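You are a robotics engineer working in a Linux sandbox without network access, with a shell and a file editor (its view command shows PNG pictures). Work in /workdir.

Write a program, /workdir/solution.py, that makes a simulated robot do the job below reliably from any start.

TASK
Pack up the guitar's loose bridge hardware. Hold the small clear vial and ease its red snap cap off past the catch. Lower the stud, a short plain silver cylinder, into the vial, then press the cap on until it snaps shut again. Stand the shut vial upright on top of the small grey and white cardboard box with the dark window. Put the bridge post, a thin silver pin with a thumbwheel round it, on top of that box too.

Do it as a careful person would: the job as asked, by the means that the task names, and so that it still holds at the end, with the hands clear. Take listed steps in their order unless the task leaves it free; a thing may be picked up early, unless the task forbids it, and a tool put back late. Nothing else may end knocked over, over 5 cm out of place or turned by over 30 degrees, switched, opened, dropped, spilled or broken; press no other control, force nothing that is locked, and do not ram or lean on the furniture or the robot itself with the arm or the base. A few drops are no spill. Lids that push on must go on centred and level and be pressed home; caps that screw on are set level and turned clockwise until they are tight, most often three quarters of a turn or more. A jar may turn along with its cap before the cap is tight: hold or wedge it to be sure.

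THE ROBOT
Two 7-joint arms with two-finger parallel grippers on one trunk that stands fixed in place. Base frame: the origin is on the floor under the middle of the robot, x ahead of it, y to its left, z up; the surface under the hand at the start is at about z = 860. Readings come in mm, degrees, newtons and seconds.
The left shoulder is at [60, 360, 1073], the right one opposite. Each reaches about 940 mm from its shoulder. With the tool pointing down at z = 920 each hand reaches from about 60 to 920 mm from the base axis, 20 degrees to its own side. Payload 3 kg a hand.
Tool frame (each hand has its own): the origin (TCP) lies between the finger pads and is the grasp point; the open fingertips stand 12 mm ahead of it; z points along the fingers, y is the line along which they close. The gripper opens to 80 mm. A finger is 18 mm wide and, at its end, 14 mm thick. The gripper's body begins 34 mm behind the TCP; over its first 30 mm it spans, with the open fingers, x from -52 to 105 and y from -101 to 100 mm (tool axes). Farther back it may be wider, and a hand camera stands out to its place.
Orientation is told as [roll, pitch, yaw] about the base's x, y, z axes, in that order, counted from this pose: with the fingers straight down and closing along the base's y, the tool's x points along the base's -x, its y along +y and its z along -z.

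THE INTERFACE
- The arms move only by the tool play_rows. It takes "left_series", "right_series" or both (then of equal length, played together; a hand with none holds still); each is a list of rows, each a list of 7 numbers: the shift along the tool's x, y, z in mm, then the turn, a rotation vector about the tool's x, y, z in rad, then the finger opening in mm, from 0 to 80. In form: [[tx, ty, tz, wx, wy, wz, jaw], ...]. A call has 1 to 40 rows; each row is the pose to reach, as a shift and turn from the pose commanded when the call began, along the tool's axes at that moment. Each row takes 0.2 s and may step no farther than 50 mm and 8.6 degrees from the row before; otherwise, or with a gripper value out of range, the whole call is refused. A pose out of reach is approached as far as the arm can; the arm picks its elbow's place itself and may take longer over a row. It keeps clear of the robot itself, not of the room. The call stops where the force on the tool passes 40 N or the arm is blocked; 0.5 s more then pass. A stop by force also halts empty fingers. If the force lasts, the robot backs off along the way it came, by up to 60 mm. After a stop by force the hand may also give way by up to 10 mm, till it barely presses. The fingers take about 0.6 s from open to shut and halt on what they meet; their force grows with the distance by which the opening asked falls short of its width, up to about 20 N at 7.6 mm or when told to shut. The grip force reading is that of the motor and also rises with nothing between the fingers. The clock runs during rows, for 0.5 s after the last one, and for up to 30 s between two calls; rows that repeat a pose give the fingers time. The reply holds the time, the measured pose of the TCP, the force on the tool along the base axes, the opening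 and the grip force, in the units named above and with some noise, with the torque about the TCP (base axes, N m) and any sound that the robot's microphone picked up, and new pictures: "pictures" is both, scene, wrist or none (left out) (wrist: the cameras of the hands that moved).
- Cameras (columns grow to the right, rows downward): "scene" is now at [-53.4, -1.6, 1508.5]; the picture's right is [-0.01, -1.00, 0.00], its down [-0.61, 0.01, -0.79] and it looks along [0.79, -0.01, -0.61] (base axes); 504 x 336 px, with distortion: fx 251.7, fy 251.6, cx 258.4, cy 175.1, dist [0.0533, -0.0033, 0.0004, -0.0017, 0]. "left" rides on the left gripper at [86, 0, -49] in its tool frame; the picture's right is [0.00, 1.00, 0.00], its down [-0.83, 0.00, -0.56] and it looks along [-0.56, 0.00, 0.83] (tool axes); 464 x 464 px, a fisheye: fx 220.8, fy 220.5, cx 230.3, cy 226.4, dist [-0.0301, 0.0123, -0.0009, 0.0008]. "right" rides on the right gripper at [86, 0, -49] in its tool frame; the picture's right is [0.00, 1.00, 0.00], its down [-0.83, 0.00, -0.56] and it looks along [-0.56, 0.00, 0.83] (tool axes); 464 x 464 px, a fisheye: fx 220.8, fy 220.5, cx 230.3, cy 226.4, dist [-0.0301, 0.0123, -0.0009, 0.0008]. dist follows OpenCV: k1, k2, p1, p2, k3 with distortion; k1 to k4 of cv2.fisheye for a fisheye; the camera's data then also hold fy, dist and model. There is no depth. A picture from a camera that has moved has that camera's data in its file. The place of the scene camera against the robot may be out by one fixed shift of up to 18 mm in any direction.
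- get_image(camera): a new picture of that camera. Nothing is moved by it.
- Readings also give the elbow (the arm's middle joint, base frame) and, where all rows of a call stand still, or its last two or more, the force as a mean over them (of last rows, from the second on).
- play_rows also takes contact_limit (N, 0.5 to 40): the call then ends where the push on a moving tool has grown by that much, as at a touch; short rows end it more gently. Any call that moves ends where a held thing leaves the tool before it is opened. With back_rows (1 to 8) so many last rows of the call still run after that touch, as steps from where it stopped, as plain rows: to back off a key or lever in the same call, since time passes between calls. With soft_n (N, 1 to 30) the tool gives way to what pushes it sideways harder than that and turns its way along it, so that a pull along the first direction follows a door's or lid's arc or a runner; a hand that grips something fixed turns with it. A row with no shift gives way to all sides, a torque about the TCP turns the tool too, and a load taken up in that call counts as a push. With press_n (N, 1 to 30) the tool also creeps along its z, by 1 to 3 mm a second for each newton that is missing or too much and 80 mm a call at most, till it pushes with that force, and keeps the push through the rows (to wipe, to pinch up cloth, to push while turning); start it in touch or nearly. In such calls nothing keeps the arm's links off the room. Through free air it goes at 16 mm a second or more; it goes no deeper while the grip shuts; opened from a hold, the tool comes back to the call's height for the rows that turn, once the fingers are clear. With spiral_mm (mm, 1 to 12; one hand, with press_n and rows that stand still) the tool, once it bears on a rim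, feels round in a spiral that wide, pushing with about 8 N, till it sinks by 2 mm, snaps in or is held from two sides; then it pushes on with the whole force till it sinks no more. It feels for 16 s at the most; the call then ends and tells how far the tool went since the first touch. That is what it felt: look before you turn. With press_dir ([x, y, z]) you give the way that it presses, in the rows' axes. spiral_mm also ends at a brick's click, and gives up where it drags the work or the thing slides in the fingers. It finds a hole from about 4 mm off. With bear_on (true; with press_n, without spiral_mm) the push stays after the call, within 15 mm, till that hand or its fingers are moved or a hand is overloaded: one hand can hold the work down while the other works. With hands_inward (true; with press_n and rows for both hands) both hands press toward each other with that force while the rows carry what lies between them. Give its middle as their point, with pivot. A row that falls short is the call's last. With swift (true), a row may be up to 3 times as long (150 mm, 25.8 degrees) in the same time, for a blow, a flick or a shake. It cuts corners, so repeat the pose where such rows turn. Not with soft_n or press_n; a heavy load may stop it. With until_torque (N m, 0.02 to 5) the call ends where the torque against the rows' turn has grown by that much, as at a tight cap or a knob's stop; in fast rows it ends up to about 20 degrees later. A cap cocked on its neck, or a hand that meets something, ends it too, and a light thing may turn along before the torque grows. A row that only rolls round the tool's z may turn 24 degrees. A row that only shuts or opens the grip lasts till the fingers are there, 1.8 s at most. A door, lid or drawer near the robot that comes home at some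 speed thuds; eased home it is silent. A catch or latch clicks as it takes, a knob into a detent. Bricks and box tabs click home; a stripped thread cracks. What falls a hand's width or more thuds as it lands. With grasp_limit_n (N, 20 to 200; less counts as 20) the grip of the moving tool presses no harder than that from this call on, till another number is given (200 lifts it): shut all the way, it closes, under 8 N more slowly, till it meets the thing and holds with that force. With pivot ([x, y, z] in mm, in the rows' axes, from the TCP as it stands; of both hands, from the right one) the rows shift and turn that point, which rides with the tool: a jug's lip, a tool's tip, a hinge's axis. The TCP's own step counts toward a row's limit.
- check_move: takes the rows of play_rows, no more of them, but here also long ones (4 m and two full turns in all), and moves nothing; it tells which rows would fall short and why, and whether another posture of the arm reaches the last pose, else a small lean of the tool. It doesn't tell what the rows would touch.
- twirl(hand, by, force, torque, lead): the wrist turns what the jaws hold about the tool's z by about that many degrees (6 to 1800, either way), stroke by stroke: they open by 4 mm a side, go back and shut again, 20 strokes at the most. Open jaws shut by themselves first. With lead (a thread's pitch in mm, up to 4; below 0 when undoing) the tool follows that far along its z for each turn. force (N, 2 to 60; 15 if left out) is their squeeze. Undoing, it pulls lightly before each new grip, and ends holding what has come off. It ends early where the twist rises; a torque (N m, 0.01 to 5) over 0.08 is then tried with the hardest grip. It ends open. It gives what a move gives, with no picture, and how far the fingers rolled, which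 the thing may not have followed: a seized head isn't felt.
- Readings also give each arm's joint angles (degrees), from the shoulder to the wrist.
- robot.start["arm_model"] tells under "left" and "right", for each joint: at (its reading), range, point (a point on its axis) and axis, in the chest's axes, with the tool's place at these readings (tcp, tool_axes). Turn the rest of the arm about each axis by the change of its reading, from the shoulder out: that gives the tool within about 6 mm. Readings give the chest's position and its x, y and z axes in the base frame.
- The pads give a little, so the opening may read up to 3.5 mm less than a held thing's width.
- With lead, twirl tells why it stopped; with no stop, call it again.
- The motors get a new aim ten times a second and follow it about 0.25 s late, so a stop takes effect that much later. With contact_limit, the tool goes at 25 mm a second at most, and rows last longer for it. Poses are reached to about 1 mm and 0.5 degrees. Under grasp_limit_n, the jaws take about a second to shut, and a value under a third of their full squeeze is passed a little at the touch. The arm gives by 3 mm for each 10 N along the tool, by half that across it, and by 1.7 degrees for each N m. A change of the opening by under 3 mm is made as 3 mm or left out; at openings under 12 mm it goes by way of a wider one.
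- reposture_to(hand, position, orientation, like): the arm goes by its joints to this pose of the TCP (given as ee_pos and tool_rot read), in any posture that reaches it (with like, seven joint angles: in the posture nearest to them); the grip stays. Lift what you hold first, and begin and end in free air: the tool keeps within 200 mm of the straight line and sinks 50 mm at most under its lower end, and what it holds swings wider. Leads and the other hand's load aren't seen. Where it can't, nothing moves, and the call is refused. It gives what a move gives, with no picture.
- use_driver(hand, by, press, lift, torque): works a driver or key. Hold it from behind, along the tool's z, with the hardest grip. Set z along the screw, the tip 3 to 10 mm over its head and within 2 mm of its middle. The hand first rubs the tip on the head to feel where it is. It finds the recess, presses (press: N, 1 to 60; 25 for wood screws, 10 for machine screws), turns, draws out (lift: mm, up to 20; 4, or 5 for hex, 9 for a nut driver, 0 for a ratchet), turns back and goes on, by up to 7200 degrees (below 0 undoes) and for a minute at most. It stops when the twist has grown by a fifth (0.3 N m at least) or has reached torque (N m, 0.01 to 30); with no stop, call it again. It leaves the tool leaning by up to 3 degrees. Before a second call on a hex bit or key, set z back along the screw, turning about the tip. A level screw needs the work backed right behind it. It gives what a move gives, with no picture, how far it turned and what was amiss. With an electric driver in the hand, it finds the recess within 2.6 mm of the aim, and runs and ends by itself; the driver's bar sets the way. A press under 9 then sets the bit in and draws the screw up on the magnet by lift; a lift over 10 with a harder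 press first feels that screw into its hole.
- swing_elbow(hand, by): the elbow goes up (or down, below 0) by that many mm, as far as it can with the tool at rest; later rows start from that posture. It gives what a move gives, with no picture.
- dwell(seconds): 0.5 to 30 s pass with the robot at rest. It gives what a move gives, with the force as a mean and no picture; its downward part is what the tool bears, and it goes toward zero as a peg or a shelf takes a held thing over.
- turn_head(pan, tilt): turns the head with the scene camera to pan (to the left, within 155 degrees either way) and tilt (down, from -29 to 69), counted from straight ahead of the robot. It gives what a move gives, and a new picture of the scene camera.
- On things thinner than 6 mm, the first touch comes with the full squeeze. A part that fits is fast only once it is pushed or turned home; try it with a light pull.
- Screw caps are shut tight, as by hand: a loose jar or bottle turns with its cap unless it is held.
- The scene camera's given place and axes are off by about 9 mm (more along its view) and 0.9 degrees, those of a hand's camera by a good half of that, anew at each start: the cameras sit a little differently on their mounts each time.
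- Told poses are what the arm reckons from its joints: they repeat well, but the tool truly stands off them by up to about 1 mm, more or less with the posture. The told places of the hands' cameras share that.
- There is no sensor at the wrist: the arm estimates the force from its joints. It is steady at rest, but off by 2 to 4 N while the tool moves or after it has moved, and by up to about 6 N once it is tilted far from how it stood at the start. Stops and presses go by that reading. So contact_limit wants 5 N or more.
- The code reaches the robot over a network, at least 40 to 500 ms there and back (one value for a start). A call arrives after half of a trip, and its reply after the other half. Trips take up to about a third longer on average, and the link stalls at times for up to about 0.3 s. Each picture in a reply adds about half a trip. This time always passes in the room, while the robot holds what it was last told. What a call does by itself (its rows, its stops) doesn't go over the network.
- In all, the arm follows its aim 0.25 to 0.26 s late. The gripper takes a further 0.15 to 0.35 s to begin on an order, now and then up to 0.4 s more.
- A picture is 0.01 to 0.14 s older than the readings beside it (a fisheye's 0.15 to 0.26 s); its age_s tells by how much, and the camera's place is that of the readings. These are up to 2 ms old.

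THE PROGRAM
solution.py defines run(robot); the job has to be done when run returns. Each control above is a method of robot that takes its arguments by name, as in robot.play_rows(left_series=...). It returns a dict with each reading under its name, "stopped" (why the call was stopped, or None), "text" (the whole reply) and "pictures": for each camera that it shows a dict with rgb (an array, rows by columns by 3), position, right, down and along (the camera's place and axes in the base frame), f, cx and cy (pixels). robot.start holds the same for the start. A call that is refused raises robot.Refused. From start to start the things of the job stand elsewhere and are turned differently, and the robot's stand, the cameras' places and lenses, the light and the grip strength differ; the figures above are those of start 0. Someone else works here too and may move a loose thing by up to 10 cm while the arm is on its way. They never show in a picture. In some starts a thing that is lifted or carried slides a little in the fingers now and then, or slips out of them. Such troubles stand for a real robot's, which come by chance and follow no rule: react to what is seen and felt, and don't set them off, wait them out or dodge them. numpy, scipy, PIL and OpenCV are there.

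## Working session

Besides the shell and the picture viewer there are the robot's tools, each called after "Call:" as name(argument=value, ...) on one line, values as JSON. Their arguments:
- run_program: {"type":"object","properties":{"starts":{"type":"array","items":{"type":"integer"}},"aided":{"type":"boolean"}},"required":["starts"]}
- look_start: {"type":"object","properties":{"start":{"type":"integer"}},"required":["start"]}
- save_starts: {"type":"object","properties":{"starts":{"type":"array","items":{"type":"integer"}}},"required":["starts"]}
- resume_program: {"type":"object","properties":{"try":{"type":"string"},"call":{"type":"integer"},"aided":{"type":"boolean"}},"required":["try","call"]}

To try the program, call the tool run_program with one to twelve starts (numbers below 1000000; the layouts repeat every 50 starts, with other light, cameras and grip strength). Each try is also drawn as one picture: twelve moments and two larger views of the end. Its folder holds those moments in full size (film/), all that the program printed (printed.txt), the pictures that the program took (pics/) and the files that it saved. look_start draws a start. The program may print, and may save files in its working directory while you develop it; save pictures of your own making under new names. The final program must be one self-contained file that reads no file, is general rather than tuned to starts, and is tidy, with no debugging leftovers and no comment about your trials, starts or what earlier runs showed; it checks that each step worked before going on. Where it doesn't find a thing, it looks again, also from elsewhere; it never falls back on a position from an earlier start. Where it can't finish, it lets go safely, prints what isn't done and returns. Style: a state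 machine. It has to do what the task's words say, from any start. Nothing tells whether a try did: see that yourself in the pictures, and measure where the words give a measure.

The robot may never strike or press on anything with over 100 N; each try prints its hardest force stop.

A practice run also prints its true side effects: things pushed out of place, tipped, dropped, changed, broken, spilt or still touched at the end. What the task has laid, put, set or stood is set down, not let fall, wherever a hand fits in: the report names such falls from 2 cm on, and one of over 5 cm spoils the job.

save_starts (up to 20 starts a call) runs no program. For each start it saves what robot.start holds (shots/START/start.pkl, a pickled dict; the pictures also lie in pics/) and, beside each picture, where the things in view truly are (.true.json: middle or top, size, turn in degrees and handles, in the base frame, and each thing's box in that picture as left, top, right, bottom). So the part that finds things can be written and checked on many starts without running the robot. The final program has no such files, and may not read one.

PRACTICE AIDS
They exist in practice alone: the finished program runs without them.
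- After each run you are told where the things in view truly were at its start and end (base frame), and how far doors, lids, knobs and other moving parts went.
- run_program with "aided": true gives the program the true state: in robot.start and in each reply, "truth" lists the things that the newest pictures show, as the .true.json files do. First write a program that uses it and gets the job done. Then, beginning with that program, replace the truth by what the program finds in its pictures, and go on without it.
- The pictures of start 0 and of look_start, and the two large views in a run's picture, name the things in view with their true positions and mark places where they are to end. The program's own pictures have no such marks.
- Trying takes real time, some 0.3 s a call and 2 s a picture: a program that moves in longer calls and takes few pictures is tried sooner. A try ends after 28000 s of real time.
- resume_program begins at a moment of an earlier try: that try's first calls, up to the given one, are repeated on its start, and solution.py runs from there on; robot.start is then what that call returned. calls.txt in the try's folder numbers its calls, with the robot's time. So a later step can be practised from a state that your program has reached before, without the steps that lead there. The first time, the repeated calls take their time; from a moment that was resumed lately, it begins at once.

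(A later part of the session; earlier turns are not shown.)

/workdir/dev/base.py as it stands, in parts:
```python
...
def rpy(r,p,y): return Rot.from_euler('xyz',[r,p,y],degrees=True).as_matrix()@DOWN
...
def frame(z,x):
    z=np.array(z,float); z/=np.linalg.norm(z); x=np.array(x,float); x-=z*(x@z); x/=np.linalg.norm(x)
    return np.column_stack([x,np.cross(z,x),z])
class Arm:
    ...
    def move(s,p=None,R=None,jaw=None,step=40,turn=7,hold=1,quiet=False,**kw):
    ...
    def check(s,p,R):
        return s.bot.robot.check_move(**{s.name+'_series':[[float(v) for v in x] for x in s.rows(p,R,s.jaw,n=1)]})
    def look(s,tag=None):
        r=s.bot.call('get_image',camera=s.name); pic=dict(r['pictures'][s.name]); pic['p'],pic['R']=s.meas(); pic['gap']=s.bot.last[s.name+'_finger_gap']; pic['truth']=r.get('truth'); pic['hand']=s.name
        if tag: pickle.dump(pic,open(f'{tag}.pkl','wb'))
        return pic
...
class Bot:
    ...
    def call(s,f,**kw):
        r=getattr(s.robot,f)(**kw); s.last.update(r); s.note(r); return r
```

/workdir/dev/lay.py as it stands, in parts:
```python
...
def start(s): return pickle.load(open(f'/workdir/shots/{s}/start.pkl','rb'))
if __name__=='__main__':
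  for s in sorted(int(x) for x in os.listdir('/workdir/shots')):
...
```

Call:
run_program(starts=[0], aided=true)

```text
start 0: the program ran to its end; ended at 22 s after 24 calls; force stops 0; side effects: none; picture: runs/003_start0/film.png
truly, at the start (base frame, mm): fret wire vial middle [500.0, 100.0, 878.0], turned -90.0 degrees; tailpiece stud middle [797.0, -210.0, 868.0], turned -90.0 degrees; bridge box middle [748.0, -262.0, 876.0], turned -68.0 degrees; bridge post middle [601.0, 375.0, 867.0], turned 117.0 degrees; red vial cap middle [500.0, 100.0, 902.0], turned -90.0 degrees; unfinished guitar body middle [548.0, -340.0, 899.0], turned -95.0 degrees; box flap middle [723.0, -203.0, 877.0], turned to -0.0 degrees (shut 0.0, open 150.0); body routing template middle [470.0, -238.0, 868.0], turned -90.0 degrees; test box level knob middle [752.0, -78.0, 903.0], turned to 0.0 degrees (shut 0.0, open 270.0); green pencil middle [609.0, -467.0, 925.0], turned 121.0 degrees; pickup test box middle [739.0, -103.0, 880.0], turned -122.0 degrees; drill chuck key middle [732.0, -351.0, 869.0], turned -180.0 degrees; cavity cover template middle [645.0, -50.0, 862.0], turned -90.0 degrees; vernier caliper middle [662.0, -42.0, 866.0], turned -106.0 degrees; small yellow screwdriver middle [743.0, -367.0, 866.0], turned 43.0 degrees; maple headstock veneer middle [695.0, 380.0, 861.0], turned -93.0 degrees
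truly, at the end (base frame, mm): fret wire vial middle [500.0, 100.0, 878.0], turned -90.0 degrees; tailpiece stud middle [797.0, -210.0, 868.0], turned -90.0 degrees; bridge box middle [748.0, -262.0, 876.0], turned -68.0 degrees; bridge post middle [601.0, 375.0, 867.0], turned 117.0 degrees; red vial cap middle [500.0, 100.0, 902.0], turned -90.0 degrees; unfinished guitar body middle [548.0, -340.0, 899.0], turned -95.0 degrees; green pencil middle [609.0, -467.0, 925.0], turned 121.0 degrees; maple headstock veneer middle [695.0, 380.0, 861.0], turned -93.0 degrees; test box toggle switch middle [703.0, -130.0, 908.0], turned to 32.0 degrees (shut 32.0, open -32.0); drill chuck key middle [732.0, -351.0, 869.0], turned -180.0 degrees; box flap middle [723.0, -203.0, 877.0], turned to -0.0 degrees (shut 0.0, open 150.0); body routing template middle [470.0, -238.0, 868.0], turned -90.0 degrees; small yellow screwdriver middle [743.0, -367.0, 866.0], turned 43.0 degrees; amber screwdriver middle [764.0, -371.0, 868.0], turned 53.0 degrees; middle bench drawer middle [553.0, 400.0, 731.0], slid to 0.0 (shut 0.0, open 340.0); black centre punch middle [756.0, -424.0, 865.0], turned -123.0 degrees
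truly, parts that move: box flap turns from 0 (shut) to 150 (open) degrees: -0 at the start, -0 to -0 on the way, -0 at the end; test box level knob turns from 0 (shut) to 270 (open) degrees: 0 at the start, 0 to 0 on the way, 0 at the end; caliper slider slides from 0 (shut) to 110 (open) mm: -0 at the start, -0 to -0 on the way, -0 at the end; test box toggle switch turns from 32 (shut) to -32 (open) degrees: 32 at the start, 32 to 32 on the way, 32 at the end; middle bench drawer slides from 0 (shut) to 340 (open) mm: 0 at the start, 0 to 0 on the way, 0 at the end
st_force', 'left_torque', 'left_finger_gap', 'left_gripper_force', 'left_joint angles', 'left_elbow', 'right_ee_pos', 'right_tool_rot', 'right_wrist_force', 'right_torque', 'right_finger_gap', 'right_gripper_force', 'right_joint angles', 'right_elbow', "right joints allow a turn about the tool's z of", 'chest position', 'chest axes', 'head pan, tilt', 'truth', 'pictures'])
right t 4.1 cmd [ 797. -210.  938.] err [0.1 0.6 0. ] [-0.1  0.1 -0.1] F [1.3, -0.3, 2.1] T [0.01, 0.4, 0.04] gap 40.2 0.1 stop None right joints allow a turn about the tool's z of: [140.0, -220.0]
right t 5.6 cmd [ 778. -262.  986.] err [-0.5  0.8  0.2] [-0.   0.  -0.1] F [1.6, -0.2, 0.9] T [0.14, 0.36, 0.02] gap 80.0 0.1 stop None right joints allow a turn about the tool's z of: [140.0, -210.0]
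right t 8.1 cmd [ 600. -300. 1150.] err [-0.8  0.1  0. ] [ 0.2  0.  -0. ] F [0.5, -0.2, -0.3] T [0.0, 0.25, 0.01] gap 80.0 0.0 stop None right joints allow a turn about the tool's z of: [110.0, -210.0]
left t 10.3 cmd [500. 100. 962.] err [ 0.   0.6 -0.3] [0. 0. 0.] F [0.7, 0.7, 1.2] T [-0.01, 0.04, 0.08] gap 80.0 0.1 stop None left joints allow a turn about the tool's z of: [240.0, -80.0]
left t 11.7 cmd [500. 100. 907.] err [0.  0.2 0. ] [0. 0. 0.] F [-1.2, 0.4, 0.5] T [-0.15, -0.09, 0.09] gap 49.9 0.1 stop None left joints allow a turn about the tool's z of: [280.0, -90.0]
left t 13.0 cmd [500. 100. 962.] err [-0.1  0.5  0.4] [0. 0. 0.] F [0.4, 0.2, -0.2] T [-0.04, 0.0, 0.01] gap 49.9 0.1 stop None left joints allow a turn about the tool's z of: [240.0, -80.0]
left t 15.5 cmd [641. 375. 927.] err [-0.4  0.5  0.1] [0. 0. 0.] F [-0.3, -0.8, 0.5] T [0.0, -0.02, 0.02] gap 80.0 0.2 stop None left joints allow a turn about the tool's z of: [240.0, -130.0]
left t 16.9 cmd [601. 375. 882.] err [-0.4  0.3  0.4] [0.  0.  0.1] F [0.2, 0.3, 0.0] T [-0.01, -0.1, 0.09] gap 49.9 0.0 stop None left joints allow a turn about the tool's z of: [240.0, -160.0]
left t 19.4 cmd [ 601.  375. 1017.] err [-0.3  0.6 -0.1] [0.  0.1 0. ] F [0.0, -0.5, 0.0] T [0.05, 0.02, 0.07] gap 0.0 15.4 stop None left joints allow a turn about the tool's z of: [200.0, -120.0]
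left t 21.2 cmd [ 500.  300. 1050.] err [-0.7  0.4 -0.5] [0.1 0.  0. ] F [1.2, -0.1, 0.1] T [0.04, 0.17, -0.04] gap 0.0 15.6 stop None left joints allow a turn about the tool's z of: [220.0, -120.0]
camdown -y every row is in reach
camup -y every row is in reach
camdown diag every row is in reach
camup diag every row is in reach
camdown +x every row is in reach
```

```bash
cd /workdir; ls -R runs/003_start0 | head -60; head -30 runs/003_start0/printed.txt; cat > dev/mont.py <<'E'
import sys,pickle,numpy as np,cv2
from PIL import Image
def load(f):
    if f.endswith('.pkl'): return pickle.load(open(f,'rb'))['rgb']
    return np.array(Image.open(f).convert('RGB'))
def mont(ims,cols,scale,out,labels=None):
    ims=[cv2.resize(i,None,fx=scale,fy=scale,interpolation=cv2.INTER_CUBIC) for i in ims]
    h=max(i.shape[0] for i in ims); w=max(i.shape[1] for i in ims)
    rows=(len(ims)+cols-1)//cols; M=np.zeros((rows*h,cols*w,3),np.uint8)
    for k,i in enumerate(ims):
        i=i.copy()
        if labels: cv2.putText(i,str(labels[k]),(3,14),0,0.5,(255,255,0),1)
        M[k//cols*h:k//cols*h+i.shape[0],k%cols*w:k%cols*w+i.shape[1]]=i
    Image.fromarray(M).save(out)
if __name__=='__main__':
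    cols=int(sys.argv[1]); sc=float(sys.argv[2]); a=sys.argv[3:]; crop=None
    if ',' in a[0]: crop=[int(v) for v in a[0].split(',')]; a=a[1:]
    ims=[load(f) for f in a]
    if crop: ims=[i[crop[1]:crop[3],crop[0]:crop[2]] for i in ims]
    mont(ims,cols,sc,'/workdir/dev/m.png',[f.split('/')[-1] for f in a])
E
cd runs/003_start0; python3 ../../dev/mont.py 2 1.7 r_stud130.pkl r_stud70.pkl r_box.pkl l_cap60.pkl
```

```text
runs/003_start0:
calls.txt
film
film.png
l_cap5.pkl
l_cap60.pkl
l_post15.pkl
l_post60.pkl
l_shut.pkl
pics
printed.txt
r_box.pkl
r_stud130.pkl
r_stud70.pkl
solution.py

runs/003_start0/film:
00_0s.png
01_0s.png
02_6s.png
03_6s.png
04_6s.png
05_12s.png
06_12s.png
07_17s.png
08_17s.png
09_17s.png
10_22s.png
11_22s.png

runs/003_start0/pics:
000_left.json
000_left.png
000_right.json
000_right.png
000_scene.json
000_scene.png
002_right.json
002_right.png
004_right.json
004_right.png
007_right.json
007_right.png
010_left.json
010_left.png
013_left.json
013_left.png
016_left.json
016_left.png
019_left.json
019_left.png
021_left.json
021_left.png
<class 'list'>
right t 2.4 cmd [ 797. -210.  998.] err [-0.4  0.3 -0.5] [ 0. -0.  0.] F [1.9, 0.0, -0.2] T [0.13, 0.22, 0.15] gap 80.0 0.0 stop None right joints allow a turn about the tool's z of: [110.0, -230.0]
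t: 2.4
left_ee_pos: [546.0, 222.6, 1197.4]
left_tool_rot: [0.0, 0.0, 0.0]
left_wrist_force: [1.3, -0.5, 1.4]
left_torque: [-0.03, 0.12, -0.03]
left_finger_gap: 80.0
left_gripper_force: 0.2
left_joint angles: [9.1, -10.5, 6.1, 111.7, 1.1, 78.7, 14.9]
left_elbow: [82.0, 347.8, 1399.0]
right_ee_pos: [796.6, -209.7, 997.5]
right_tool_rot: [0.0, 0.0, 0.0]
right_wrist_force: [1.9, 0.0, -0.2]
right_torque: [0.13, 0.22, 0.15]
right_finger_gap: 80.0
right_gripper_force: 0.0
right_joint angles: [9.1, 42.3, 3.7, 66.8, -2.6, 71.0, 12.7]
right_elbow: [329.1, -310.7, 1250.9]
right joints allow a turn about the tool's z of: [110.0, -230.0]
chest position: [0.1, 0.0, 1073.0]
chest axes: [[1.0, 0.0001, -0.0001], [-0.0001, 1.0, 0.0001], [0.0001, -0.0001, 1.0]]
head pan, tilt: [-0.8, 37.9]
dict_keys(['stopped', 'text', 't', 'left_ee_pos', 'left_tool_rot', 'left_wrist_force', 'left_torque', 'left_finger_gap', 'left_gripper_force', 'left_joint angles', 'left_elbow', 'right_ee_pos', 'right_tool_rot', 'right_wrist_force', 'right_torque', 'right_finger_gap', 'right_gripper_force', 'right_joint angles', 'right_elbow', "right joints allow a turn about the tool's z of", 'chest position', 'chest axes', 'head pan, tilt', 'truth', 'pictures'])
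right t 4.1 cmd [ 797. -210.  938.] err [0.1 0.6 0. ] [-0.1  0.1 -0.1] F [1.3, -0.3, 2.1] T [0.01, 0.4, 0.04] gap 40.2 0.1 stop None right joints allow a turn about the tool's z of: [140.0, -220.0]
right t 5.6 cmd [ 778. -262.  986.] err [-0.5  0.8  0.2] [-0.   0.  -0.1] F [1.6, -0.2, 0.9] T [0.14, 0.36, 0.02] gap 80.0 0.1 stop None right joints allow a turn about the tool's z of: [140.0, -210.0]
right t 8.1 cmd [ 600. -300. 1150.] err [-0.8  0.1  0. ] [ 0.2  0.  -0. ] F [0.5, -0.2, -0.3] T [0.0, 0.25, 0.01] gap 80.0 0.0 stop None right joints allow a turn about the tool's z of: [110.0, -210.0]
left t 10.3 cmd [500. 100. 962.] err [ 0.   0.6 -0.3] [0. 0. 0.] F [0.7, 0.7, 1.2] T [-0.01, 0.04, 0.08] gap 80.0 0.1 stop None left joints allow a turn about the tool's z of: [240.0, -80.0]
left t 11.7 cmd [500. 100. 907.] err [0.  0.2 0. ] [0. 0. 0.] F [-1.2, 0.4, 0.5] T [-0.15, -0.09, 0.09] gap 49.9 0.1 stop None left joints allow a turn about the tool's z of: [280.0, -90.0]
left t 13.0 cmd [500. 100. 962.] err [-0.1  0.5  0.4] [0. 0. 0.] F [0.4, 0.2, -0.2] T [-0.04, 0.0, 0.01] gap 49.9 0.1 stop None left joints allow a turn about the tool's z of: [240.0, -80.0]
```

View /workdir/dev/m.png

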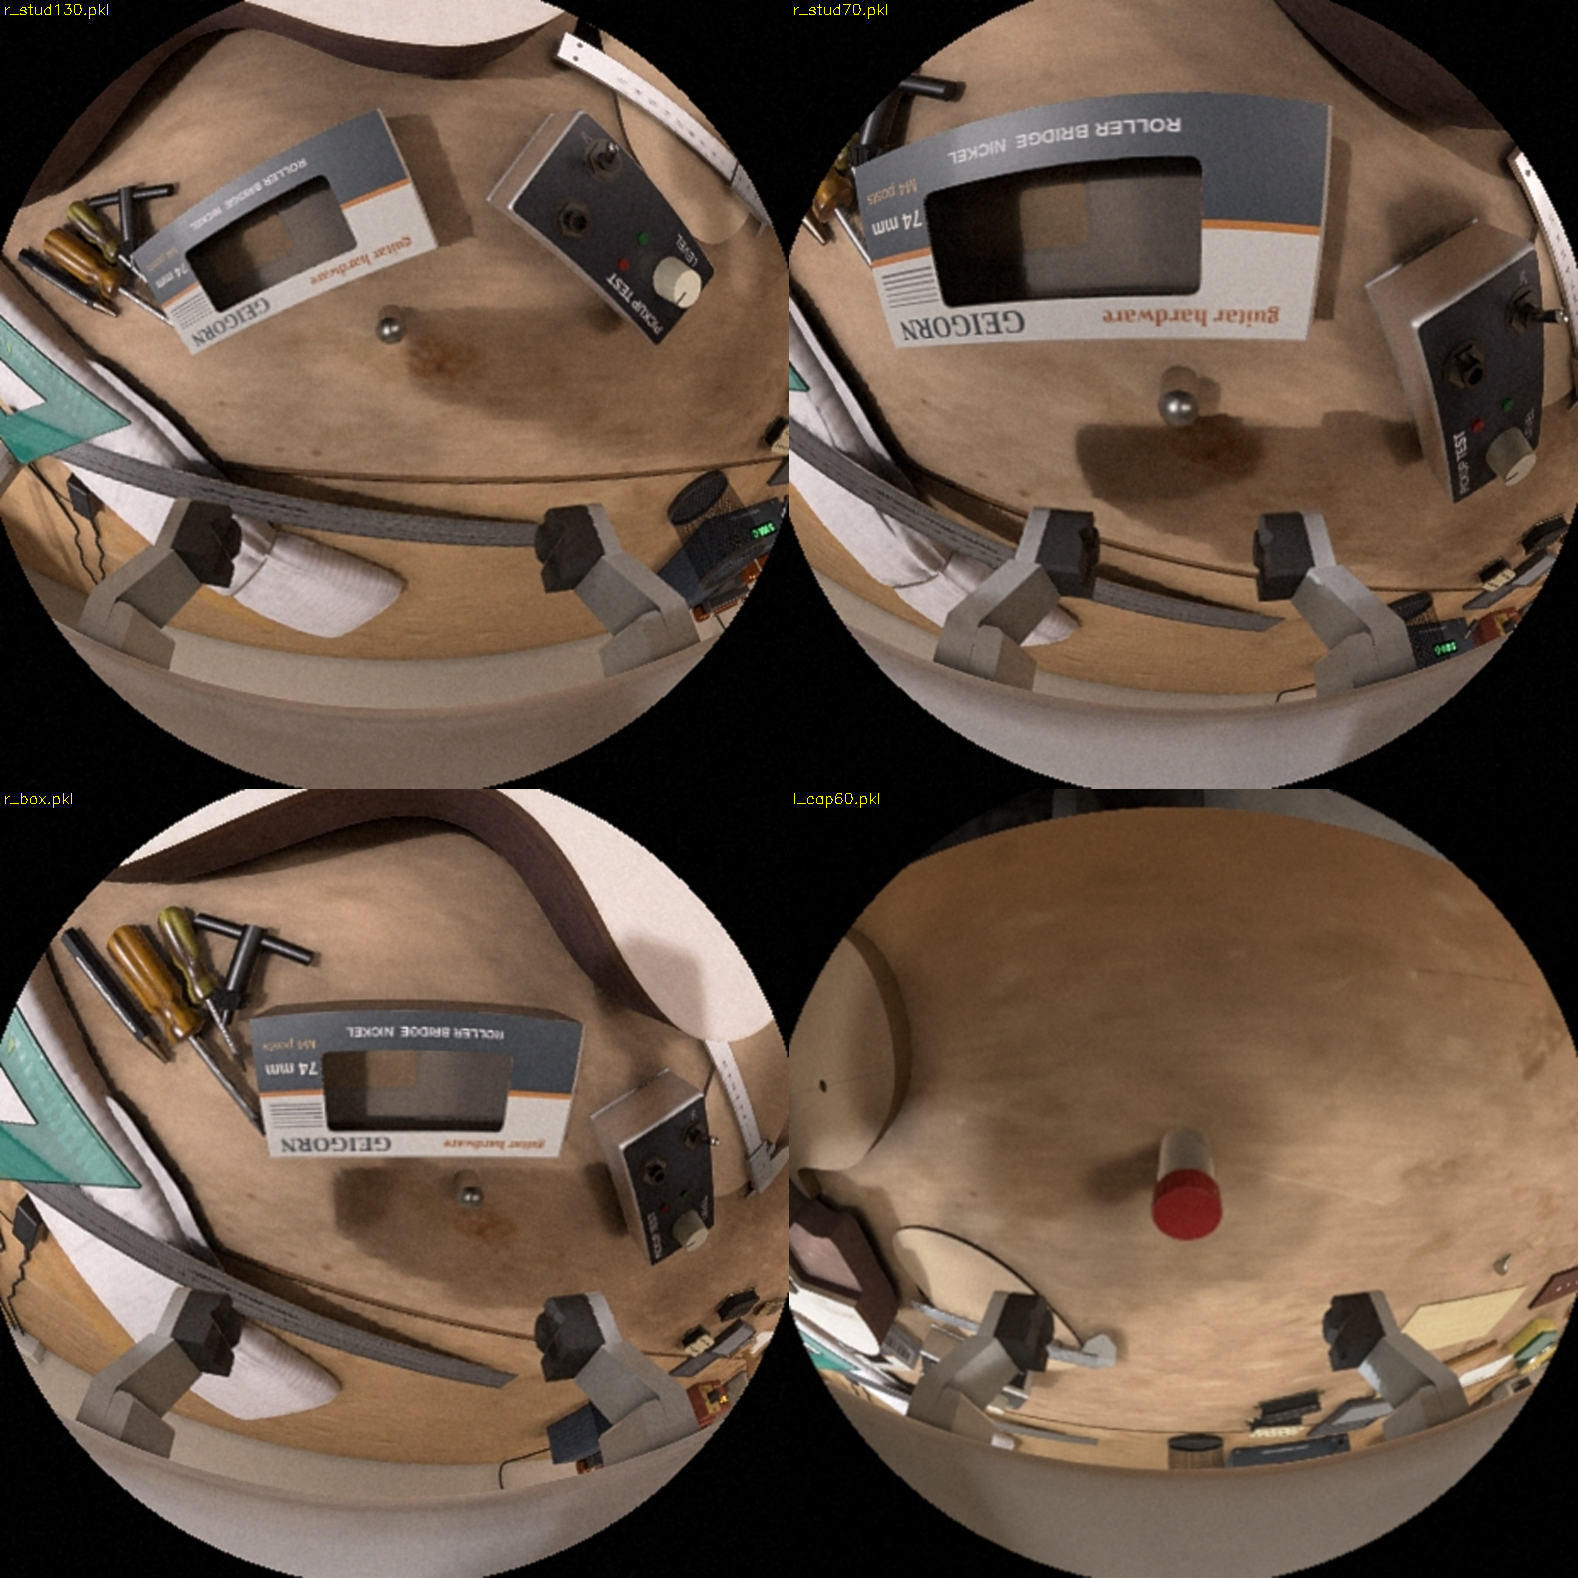

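```bash
cd /workdir/runs/003_start0; python3 ../../dev/mont.py 2 3.2 120,170,360,420 l_cap5.pkl l_post60.pkl l_post15.pkl l_shut.pkl
```

```text
(no output)
```

View /workdir/dev/m.png

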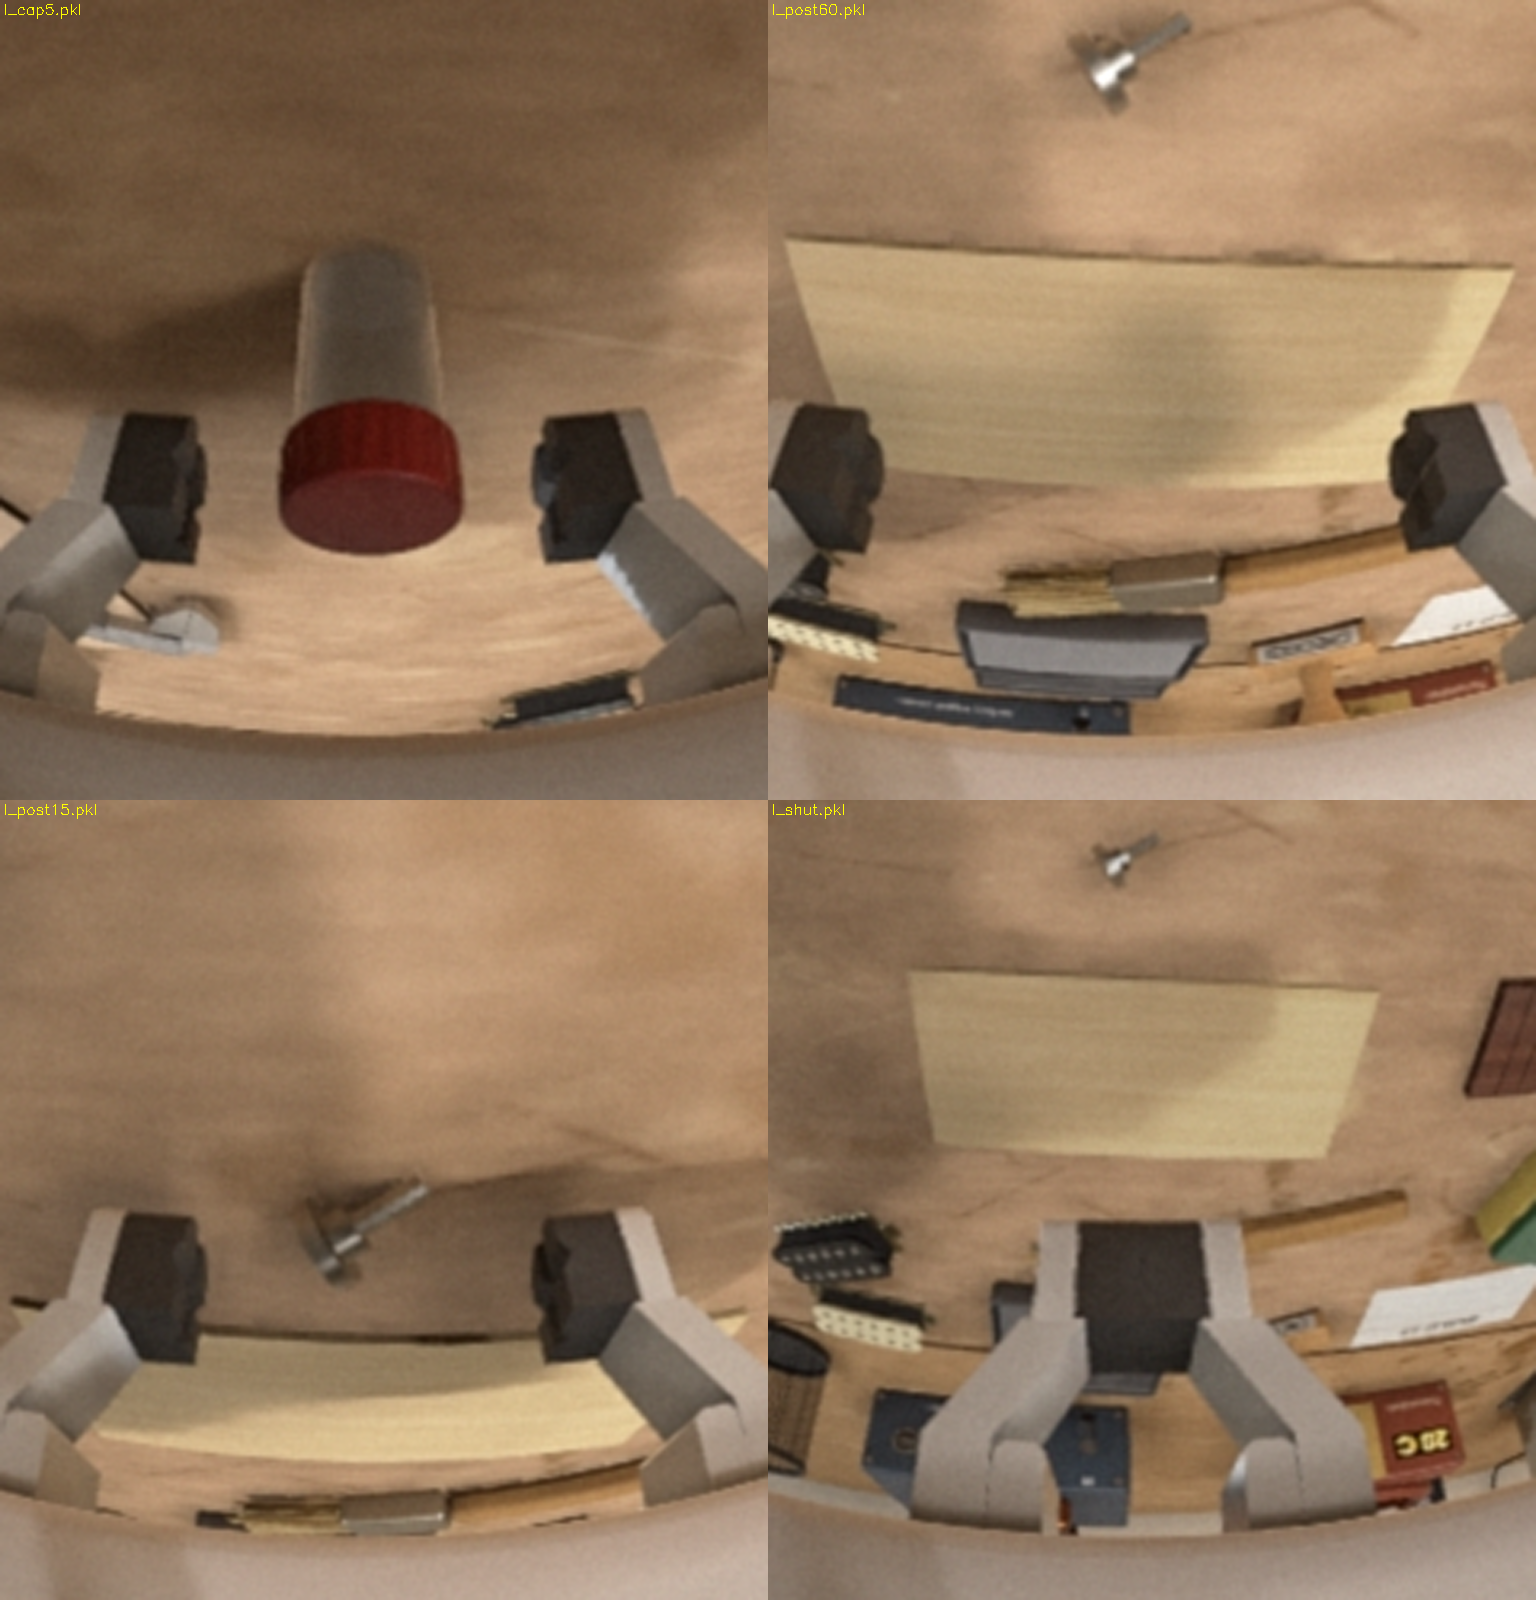

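View /workdir/runs/003_start0/film.png

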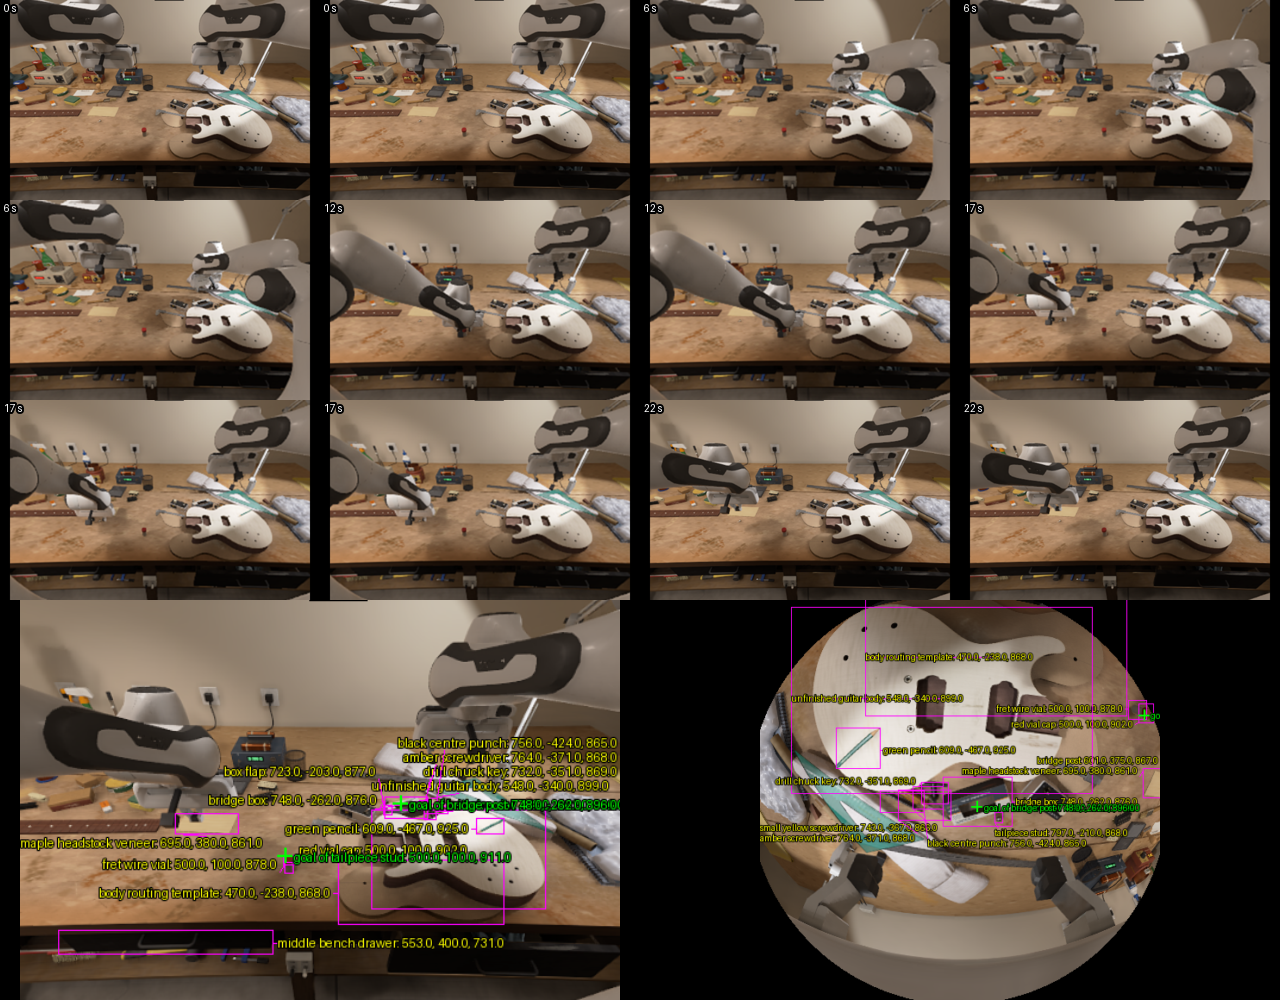

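```bash
cd /workdir; cat > solution.py <<'E'
import sys; sys.path.insert(0,'/workdir/dev')
from base import *
def run(robot):
    b=Bot(robot); L,R=b.L,b.Rr
    c=lambda n:np.array(b.T[n]['centre'])
    def show(*ns):
        for n in ns: t=b.T[n]; print('   TRUE',n,t['centre'],t['size'],t['yaw'],t['tilt'],t['foot_top_z'])
    cap=c('red vial cap'); W=np.array([500,80,1010.])
    RL=frame([0,-1,0],[0,0,-1])
    L.move([500,330,1150]); 
    print(L.check(W+[0,200,60],RL)['text'])
    r=L.move(W+[0,200,60],RL,jaw=50); print(r['left_joint angles'],r['left_elbow'])
    R.move([500,-50,1100],rpy(0,0,90),jaw=45)
    R.move([cap[0],cap[1],960]); R.look('a0')
    R.move([cap[0],cap[1],909],step=20); R.look('a1')
    R.move(jaw=0,hold=3); R.look('a2')
    R.move(W+[0,0,35],step=20); R.look('a3'); show('red vial cap','fret wire vial')
    r=L.move(W+[0,100,0]); print(r['left_joint angles'],r['left_elbow']); L.look('a4')
    print(L.check(W,RL)['text'])
    r=L.move(W,step=15); print(r['left_joint angles'],r['left_elbow']); L.look('a5'); R.look('a6')
    b.call('get_image',camera='scene')
    L.move(jaw=0,hold=3); 
    r=b.call('dwell',seconds=1); print(r['left_wrist_force'],r['right_wrist_force'])
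    for k in range(12):
        r=R.move(R.p+[0,0,2],hold=2); print('     L',r['left_ee_pos'],r['left_wrist_force'])
    R.look('a7'); L.look('a8'); show('red vial cap','fret wire vial')
    R.move(R.p+[0,0,30]); R.look('a9'); show('red vial cap','fret wire vial')
E
```

```text
(no output)
```

Call:
run_program(starts=[0], aided=true)

```text
start 0: the program ran to its end; ended at 41 s after 37 calls; force stops 0; side effects: fret vial is still touched; fret vial/cap is still touched; picture: runs/004_start0/film.png
truly, at the start (base frame, mm): fret wire vial middle [500.0, 100.0, 878.0], turned -90.0 degrees; tailpiece stud middle [797.0, -210.0, 868.0], turned -90.0 degrees; bridge box middle [748.0, -262.0, 876.0], turned -68.0 degrees; bridge post middle [601.0, 375.0, 867.0], turned 117.0 degrees; red vial cap middle [500.0, 100.0, 902.0], turned -90.0 degrees; unfinished guitar body middle [548.0, -340.0, 899.0], turned -95.0 degrees; box flap middle [723.0, -203.0, 877.0], turned to -0.0 degrees (shut 0.0, open 150.0); body routing template middle [470.0, -238.0, 868.0], turned -90.0 degrees; test box level knob middle [752.0, -78.0, 903.0], turned to 0.0 degrees (shut 0.0, open 270.0); green pencil middle [609.0, -467.0, 925.0], turned 121.0 degrees; pickup test box middle [739.0, -103.0, 880.0], turned -122.0 degrees; drill chuck key middle [732.0, -351.0, 869.0], turned -180.0 degrees; cavity cover template middle [645.0, -50.0, 862.0], turned -90.0 degrees; vernier caliper middle [662.0, -42.0, 866.0], turned -106.0 degrees; small yellow screwdriver middle [743.0, -367.0, 866.0], turned 43.0 degrees; maple headstock veneer middle [695.0, 380.0, 861.0], turned -93.0 degrees
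truly, at the end (base frame, mm): fret wire vial middle [499.0, 80.0, 1014.0], turned -90.0 degrees; bridge box middle [748.0, -262.0, 876.0], turned -68.0 degrees; red vial cap middle [500.0, 80.0, 1093.0], turned -90.0 degrees; cavity cover template middle [645.0, -50.0, 862.0], turned -90.0 degrees; caliper slider middle [684.0, 11.0, 867.0], slid to -0.0 (shut 0.0, open 110.0); vernier caliper middle [662.0, -42.0, 866.0], turned -106.0 degrees; test box toggle switch middle [703.0, -130.0, 908.0], turned to 32.0 degrees (shut 32.0, open -32.0); test box level knob middle [752.0, -78.0, 903.0], turned to 0.0 degrees (shut 0.0, open 270.0); pickup test box middle [739.0, -103.0, 880.0], turned -122.0 degrees; body routing template middle [470.0, -238.0, 868.0], turned -90.0 degrees; black humbucker pickup middle [820.0, 220.0, 869.0], turned -69.0 degrees; box flap middle [723.0, -203.0, 877.0], turned to -0.0 degrees (shut 0.0, open 150.0); ceiling spotlight switch middle [348.0, 93.0, 610.0], turned to 28.0 degrees (shut -28.0, open 28.0); bench lamp switch middle [348.0, 57.0, 610.0], turned to 28.0 degrees (shut -28.0, open 28.0); middle bench drawer middle [553.0, 400.0, 731.0], slid to 0.0 (shut 0.0, open 340.0); cream humbucker pickup middle [895.0, 220.0, 869.0], turned -103.0 degrees
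truly, parts that move: box flap turns from 0 (shut) to 150 (open) degrees: -0 at the start, -0 to -0 on the way, -0 at the end; test box level knob turns from 0 (shut) to 270 (open) degrees: 0 at the start, 0 to 0 on the way, 0 at the end; middle bench drawer slides from 0 (shut) to 340 (open) mm: 0 at the start, 0 to 0 on the way, 0 at the end; caliper slider slides from 0 (shut) to 110 (open) mm: -0 at the start, -0 to -0 on the way, -0 at the end; ceiling spotlight switch turns from -28 (shut) to 28 (open) degrees: 28 at the start, 28 to 28 on the way, 28 at the end; bench lamp switch turns from -28 (shut) to 28 (open) degrees: 28 at the start, 28 to 28 on the way, 28 at the end; test box toggle switch turns from 32 (shut) to -32 (open) degrees: 32 at the start, 32 to 32 on the way, 32 at the end
] [ 0.  -0.2  0.1] F [1.0, 0.0, -1.6] T [0.06, 0.22, -0.11] gap 22.6 20.0 stop None right joints allow a turn about the tool's z of: [160.0, -170.0]
     L [499.7, 80.2, 1009.8] [-1.1, -0.2, 0.4]
right t 32.5 cmd [ 500.   80. 1057.] err [0.2 0.3 0.2] [ 0.  -0.2  0.1] F [1.0, -0.1, -2.1] T [0.02, 0.27, -0.1] gap 22.6 20.4 stop None right joints allow a turn about the tool's z of: [160.0, -170.0]
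     L [499.7, 80.2, 1009.8] [-1.1, -0.2, 0.4]
right t 33.7 cmd [ 500.   80. 1059.] err [0.2 0.3 0.6] [ 0.  -0.2  0.1] F [1.2, -0.2, -2.4] T [0.04, 0.36, -0.09] gap 22.6 19.8 stop None right joints allow a turn about the tool's z of: [160.0, -170.0]
     L [499.7, 80.2, 1009.8] [-1.1, -0.2, 0.4]
right t 34.9 cmd [ 500.   80. 1061.] err [0.  0.4 0.5] [ 0.  -0.2  0.1] F [1.5, -0.1, -2.2] T [0.03, 0.43, -0.02] gap 22.6 20.1 stop None right joints allow a turn about the tool's z of: [160.0, -170.0]
     L [499.7, 80.2, 1009.8] [-1.1, -0.2, 0.3]
right t 36.1 cmd [ 500.   80. 1063.] err [0.  0.3 0.3] [ 0.  -0.2  0.1] F [1.4, 0.5, -1.7] T [-0.02, 0.3, -0.1] gap 22.6 20.2 stop None right joints allow a turn about the tool's z of: [160.0, -170.0]
     L [499.7, 80.2, 1009.8] [-1.0, -0.3, 0.4]
right t 37.3 cmd [ 500.   80. 1065.] err [0.1 0.3 0.2] [ 0.  -0.2  0.1] F [1.4, 0.5, -0.8] T [-0.04, 0.27, -0.01] gap 22.6 19.9 stop None right joints allow a turn about the tool's z of: [160.0, -170.0]
     L [499.7, 80.2, 1009.8] [-1.0, -0.3, 0.3]
right t 38.5 cmd [ 500.   80. 1067.] err [-0.1  0.3  0.3] [ 0.  -0.2  0.1] F [1.5, 1.0, -1.0] T [-0.08, 0.32, -0.05] gap 22.6 19.4 stop None right joints allow a turn about the tool's z of: [160.0, -170.0]
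     L [499.7, 80.2, 1009.8] [-1.0, -0.3, 0.5]
right t 39.7 cmd [ 500.   80. 1069.] err [0.1 0.3 0.4] [ 0.  -0.2  0.1] F [1.5, 0.0, -0.6] T [0.02, 0.26, 0.02] gap 22.6 20.4 stop None right joints allow a turn about the tool's z of: [160.0, -170.0]
     L [499.7, 80.2, 1009.8] [-1.0, -0.2, 0.4]
   TRUE red vial cap [500.0, 80.0, 1062.0] [25.0, 23.0, 12.0] -90.0 1 [1056.0, 1069.0]
   TRUE fret wire vial [499.0, 80.0, 1014.0] [25.0, 23.0, 36.0] -90.0 0 [996.0, 1031.0]
right t 41.0 cmd [ 500.   80. 1099.] err [-0.2  0.3  0.8] [ 0.  -0.2  0.1] F [2.4, -0.5, -0.6] T [0.06, 0.41, -0.13] gap 22.6 20.9 stop None right joints allow a turn about the tool's z of: [160.0, -170.0]
   TRUE red vial cap [500.0, 80.0, 1093.0] [25.0, 23.0, 12.0] -90.0 1 [1087.0, 1099.0]
   TRUE fret wire vial [499.0, 80.0, 1014.0] [25.0, 23.0, 36.0] -90.0 0 [996.0, 1031.0]
```

```bash
cd /workdir/runs/004_start0; cut -c1-230 printed.txt | sed 's/joints allow a turn about the tool.s z of//' | head -32; cat calls.txt | cut -c1-100 | tail -8; python3 ../../dev/mont.py 3 1.1 a2.pkl a4.pkl a5.pkl a6.pkl a7.pkl a8.pkl a9.pkl $(ls pics/*scene.png | tail -1)
```

```text
left t 1.6 cmd [ 500.  330. 1150.] err [-0.3  0.5 -0.3] [0. 0. 0.] F [-0.8, -0.5, -0.7] T [-0.06, -0.06, -0.04] gap 80.0 0.1 stop None left : [270.0, -120.0]
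every row is in reach
left t 6.1 cmd [ 500.  280. 1070.] err [0.6 0.  0.1] [ 0.2 -0.2 -0.1] F [-2.8, 0.0, 0.4] T [-0.08, 0.1, 0.49] gap 49.9 0.1 stop None left : [120.0, -260.0]
[78.8, -32.2, -91.9, 139.7, 58.1, 75.0, -132.9] [108.0, 544.1, 1339.1]
right t 9.5 cmd [ 500.  -50. 1100.] err [-0.1  0.3 -0.3] [-0.1  0.2  0.2] F [0.9, -1.2, 0.4] T [0.1, 0.23, 0.0] gap 44.9 0.0 stop None right : [170.0, -150.0]
right t 11.5 cmd [500. 100. 960.] err [-0.6  0.6  0.2] [-0.1  0.2  0.1] F [0.2, -0.5, -0.1] T [-0.07, 0.23, -0.05] gap 44.9 0.1 stop None right : [170.0, -200.0]
right t 13.0 cmd [500. 100. 909.] err [-0.4  0.3 -0.1] [-0.   0.2  0.1] F [2.7, -0.1, 0.4] T [-0.12, 0.5, -0.14] gap 44.9 0.0 stop None right : [190.0, -200.0]
right t 14.9 cmd [500. 100. 909.] err [-0.3  0.3  0. ] [-0.   0.2  0.1] F [2.6, 0.0, 0.4] T [-0.12, 0.49, -0.13] gap 22.6 20.5 stop None right : [190.0, -200.0]
right t 17.3 cmd [ 500.   80. 1045.] err [-0.5  0.3  0. ] [-0.   0.2  0.1] F [1.0, -1.2, -0.7] T [0.17, 0.32, -0.01] gap 22.6 20.1 stop None right : [160.0, -170.0]
   TRUE red vial cap [500.0, 80.0, 1038.0] [25.0, 23.0, 12.0] -90.0 0 [1032.0, 1044.0]
   TRUE fret wire vial [500.0, 80.0, 1014.0] [25.0, 23.0, 36.0] -90.0 0 [996.0, 1032.0]
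left t 18.8 cmd [ 500.  180. 1010.] err [0.3 0.4 0. ] [ 0.2 -0.1 -0.1] F [-2.7, 0.5, 1.4] T [-0.05, 0.12, 0.44] gap 49.9 0.1 stop None left : [120.0, -260.0]
[99.9, -37.4, -100.5, 142.2, 66.4, 60.5, -142.9] [175.1, 547.0, 1314.8]
every row is in reach
left t 21.3 cmd [ 500.   80. 1010.] err [-0.1  0.2 -0.3] [ 0.3 -0.1 -0. ] F [-1.0, -1.6, 0.2] T [-0.14, 0.18, 0.23] gap 49.9 0.0 stop None left : [60.0, -260.0]
[115.1, -41.3, -99.9, 139.8, 78.0, 49.2, -148.5] [226.1, 524.1, 1301.0]
left t 23.7 cmd [ 500.   80. 1010.] err [-0.2  0.  -0.3] [-0.  -0.3  0. ] F [-1.2, -1.8, -0.4] T [-0.23, 0.02, 0.28] gap 23.0 20.2 stop None left : [60.0, -260.0]
[-1.2, -1.8, -0.4] [1.2, 1.0, -0.6]
right t 26.5 cmd [ 500.   80. 1047.] err [-0.2  0.5 -1.3] [ 0.  -0.   0.1] F [-1.1, 0.7, -4.4] T [-0.05, 0.28, -0.09] gap 22.6 20.1 stop None right : [160.0, -170.0]
     L [500.1, 80.1, 1010.7] [0.1, -1.2, 2.6]
right t 27.7 cmd [ 500.   80. 1049.] err [-0.1  0.1 -2.2] [-0.1 -0.   0.1] F [-0.5, 0.5, -7.8] T [-0.06, 0.23, -0.12] gap 22.6 20.3 stop None right : [160.0, -170.0]
     L [500.0, 80.0, 1011.5] [-1.0, -0.9, 6.4]
right t 28.9 cmd [ 500.   80. 1051.] err [0.1 0.3 0.6] [ 0.  -0.2  0.1] F [0.3, 0.1, -0.9] T [0.03, 0.22, -0.13] gap 22.6 20.2 stop None right : [160.0, -170.0] | heard: pop
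     L [499.7, 80.2, 1009.8] [-1.0, -0.2, 0.4]
right t 30.1 cmd [ 500.   80. 1053.] err [0.1 0.3 0.3] [ 0.  -0.2  0.1] F [0.7, 0.4, -1.2] T [0.05, 0.27, -0.14] gap 22.6 20.1 stop None right : [160.0, -170.0]
     L [499.7, 80.2, 1009.8] [-1.0, -0.3, 0.5]
right t 31.3 cmd [ 500.   80. 1055.] err [-0.1  0.4  0.3] [ 0.  -0.2  0.1] F [1.0, 0.0, -1.6] T [0.06, 0.22, -0.11] gap 22.6 20.0 stop None right : [160.0, -170.0]
     L [499.7, 80.2, 1009.8] [-1.1, -0.2, 0.4]
right t 32.5 cmd [ 500.   80. 1057.] err [0.2 0.3 0.2] [ 0.  -0.2  0.1] F [1.0, -0.1, -2.1] T [0.02, 0.27, -0.1] gap 22.6 20.4 stop None right : [160.0, -170.0]
     L [499.7, 80.2, 1009.8] [-1.1, -0.2, 0.4]
right t 33.7 cmd [ 500.   80. 1059.] err [0.2 0.3 0.6] [ 0.  -0.2  0.1] F [1.2, -0.2, -2.4] T [0.04, 0.36, -0.09] gap 22.6 19.8 stop None right : [160.0, -170.0]
     L [499.7, 80.2, 1009.8] [-1.1, -0.2, 0.4]
30 36.1 s play_rows
31 37.3 s play_rows
32 38.5 s play_rows
33 39.7 s play_rows
34 39.8 s get_image
35 39.9 s get_image
36 41.0 s play_rows
37 41.1 s get_image
```

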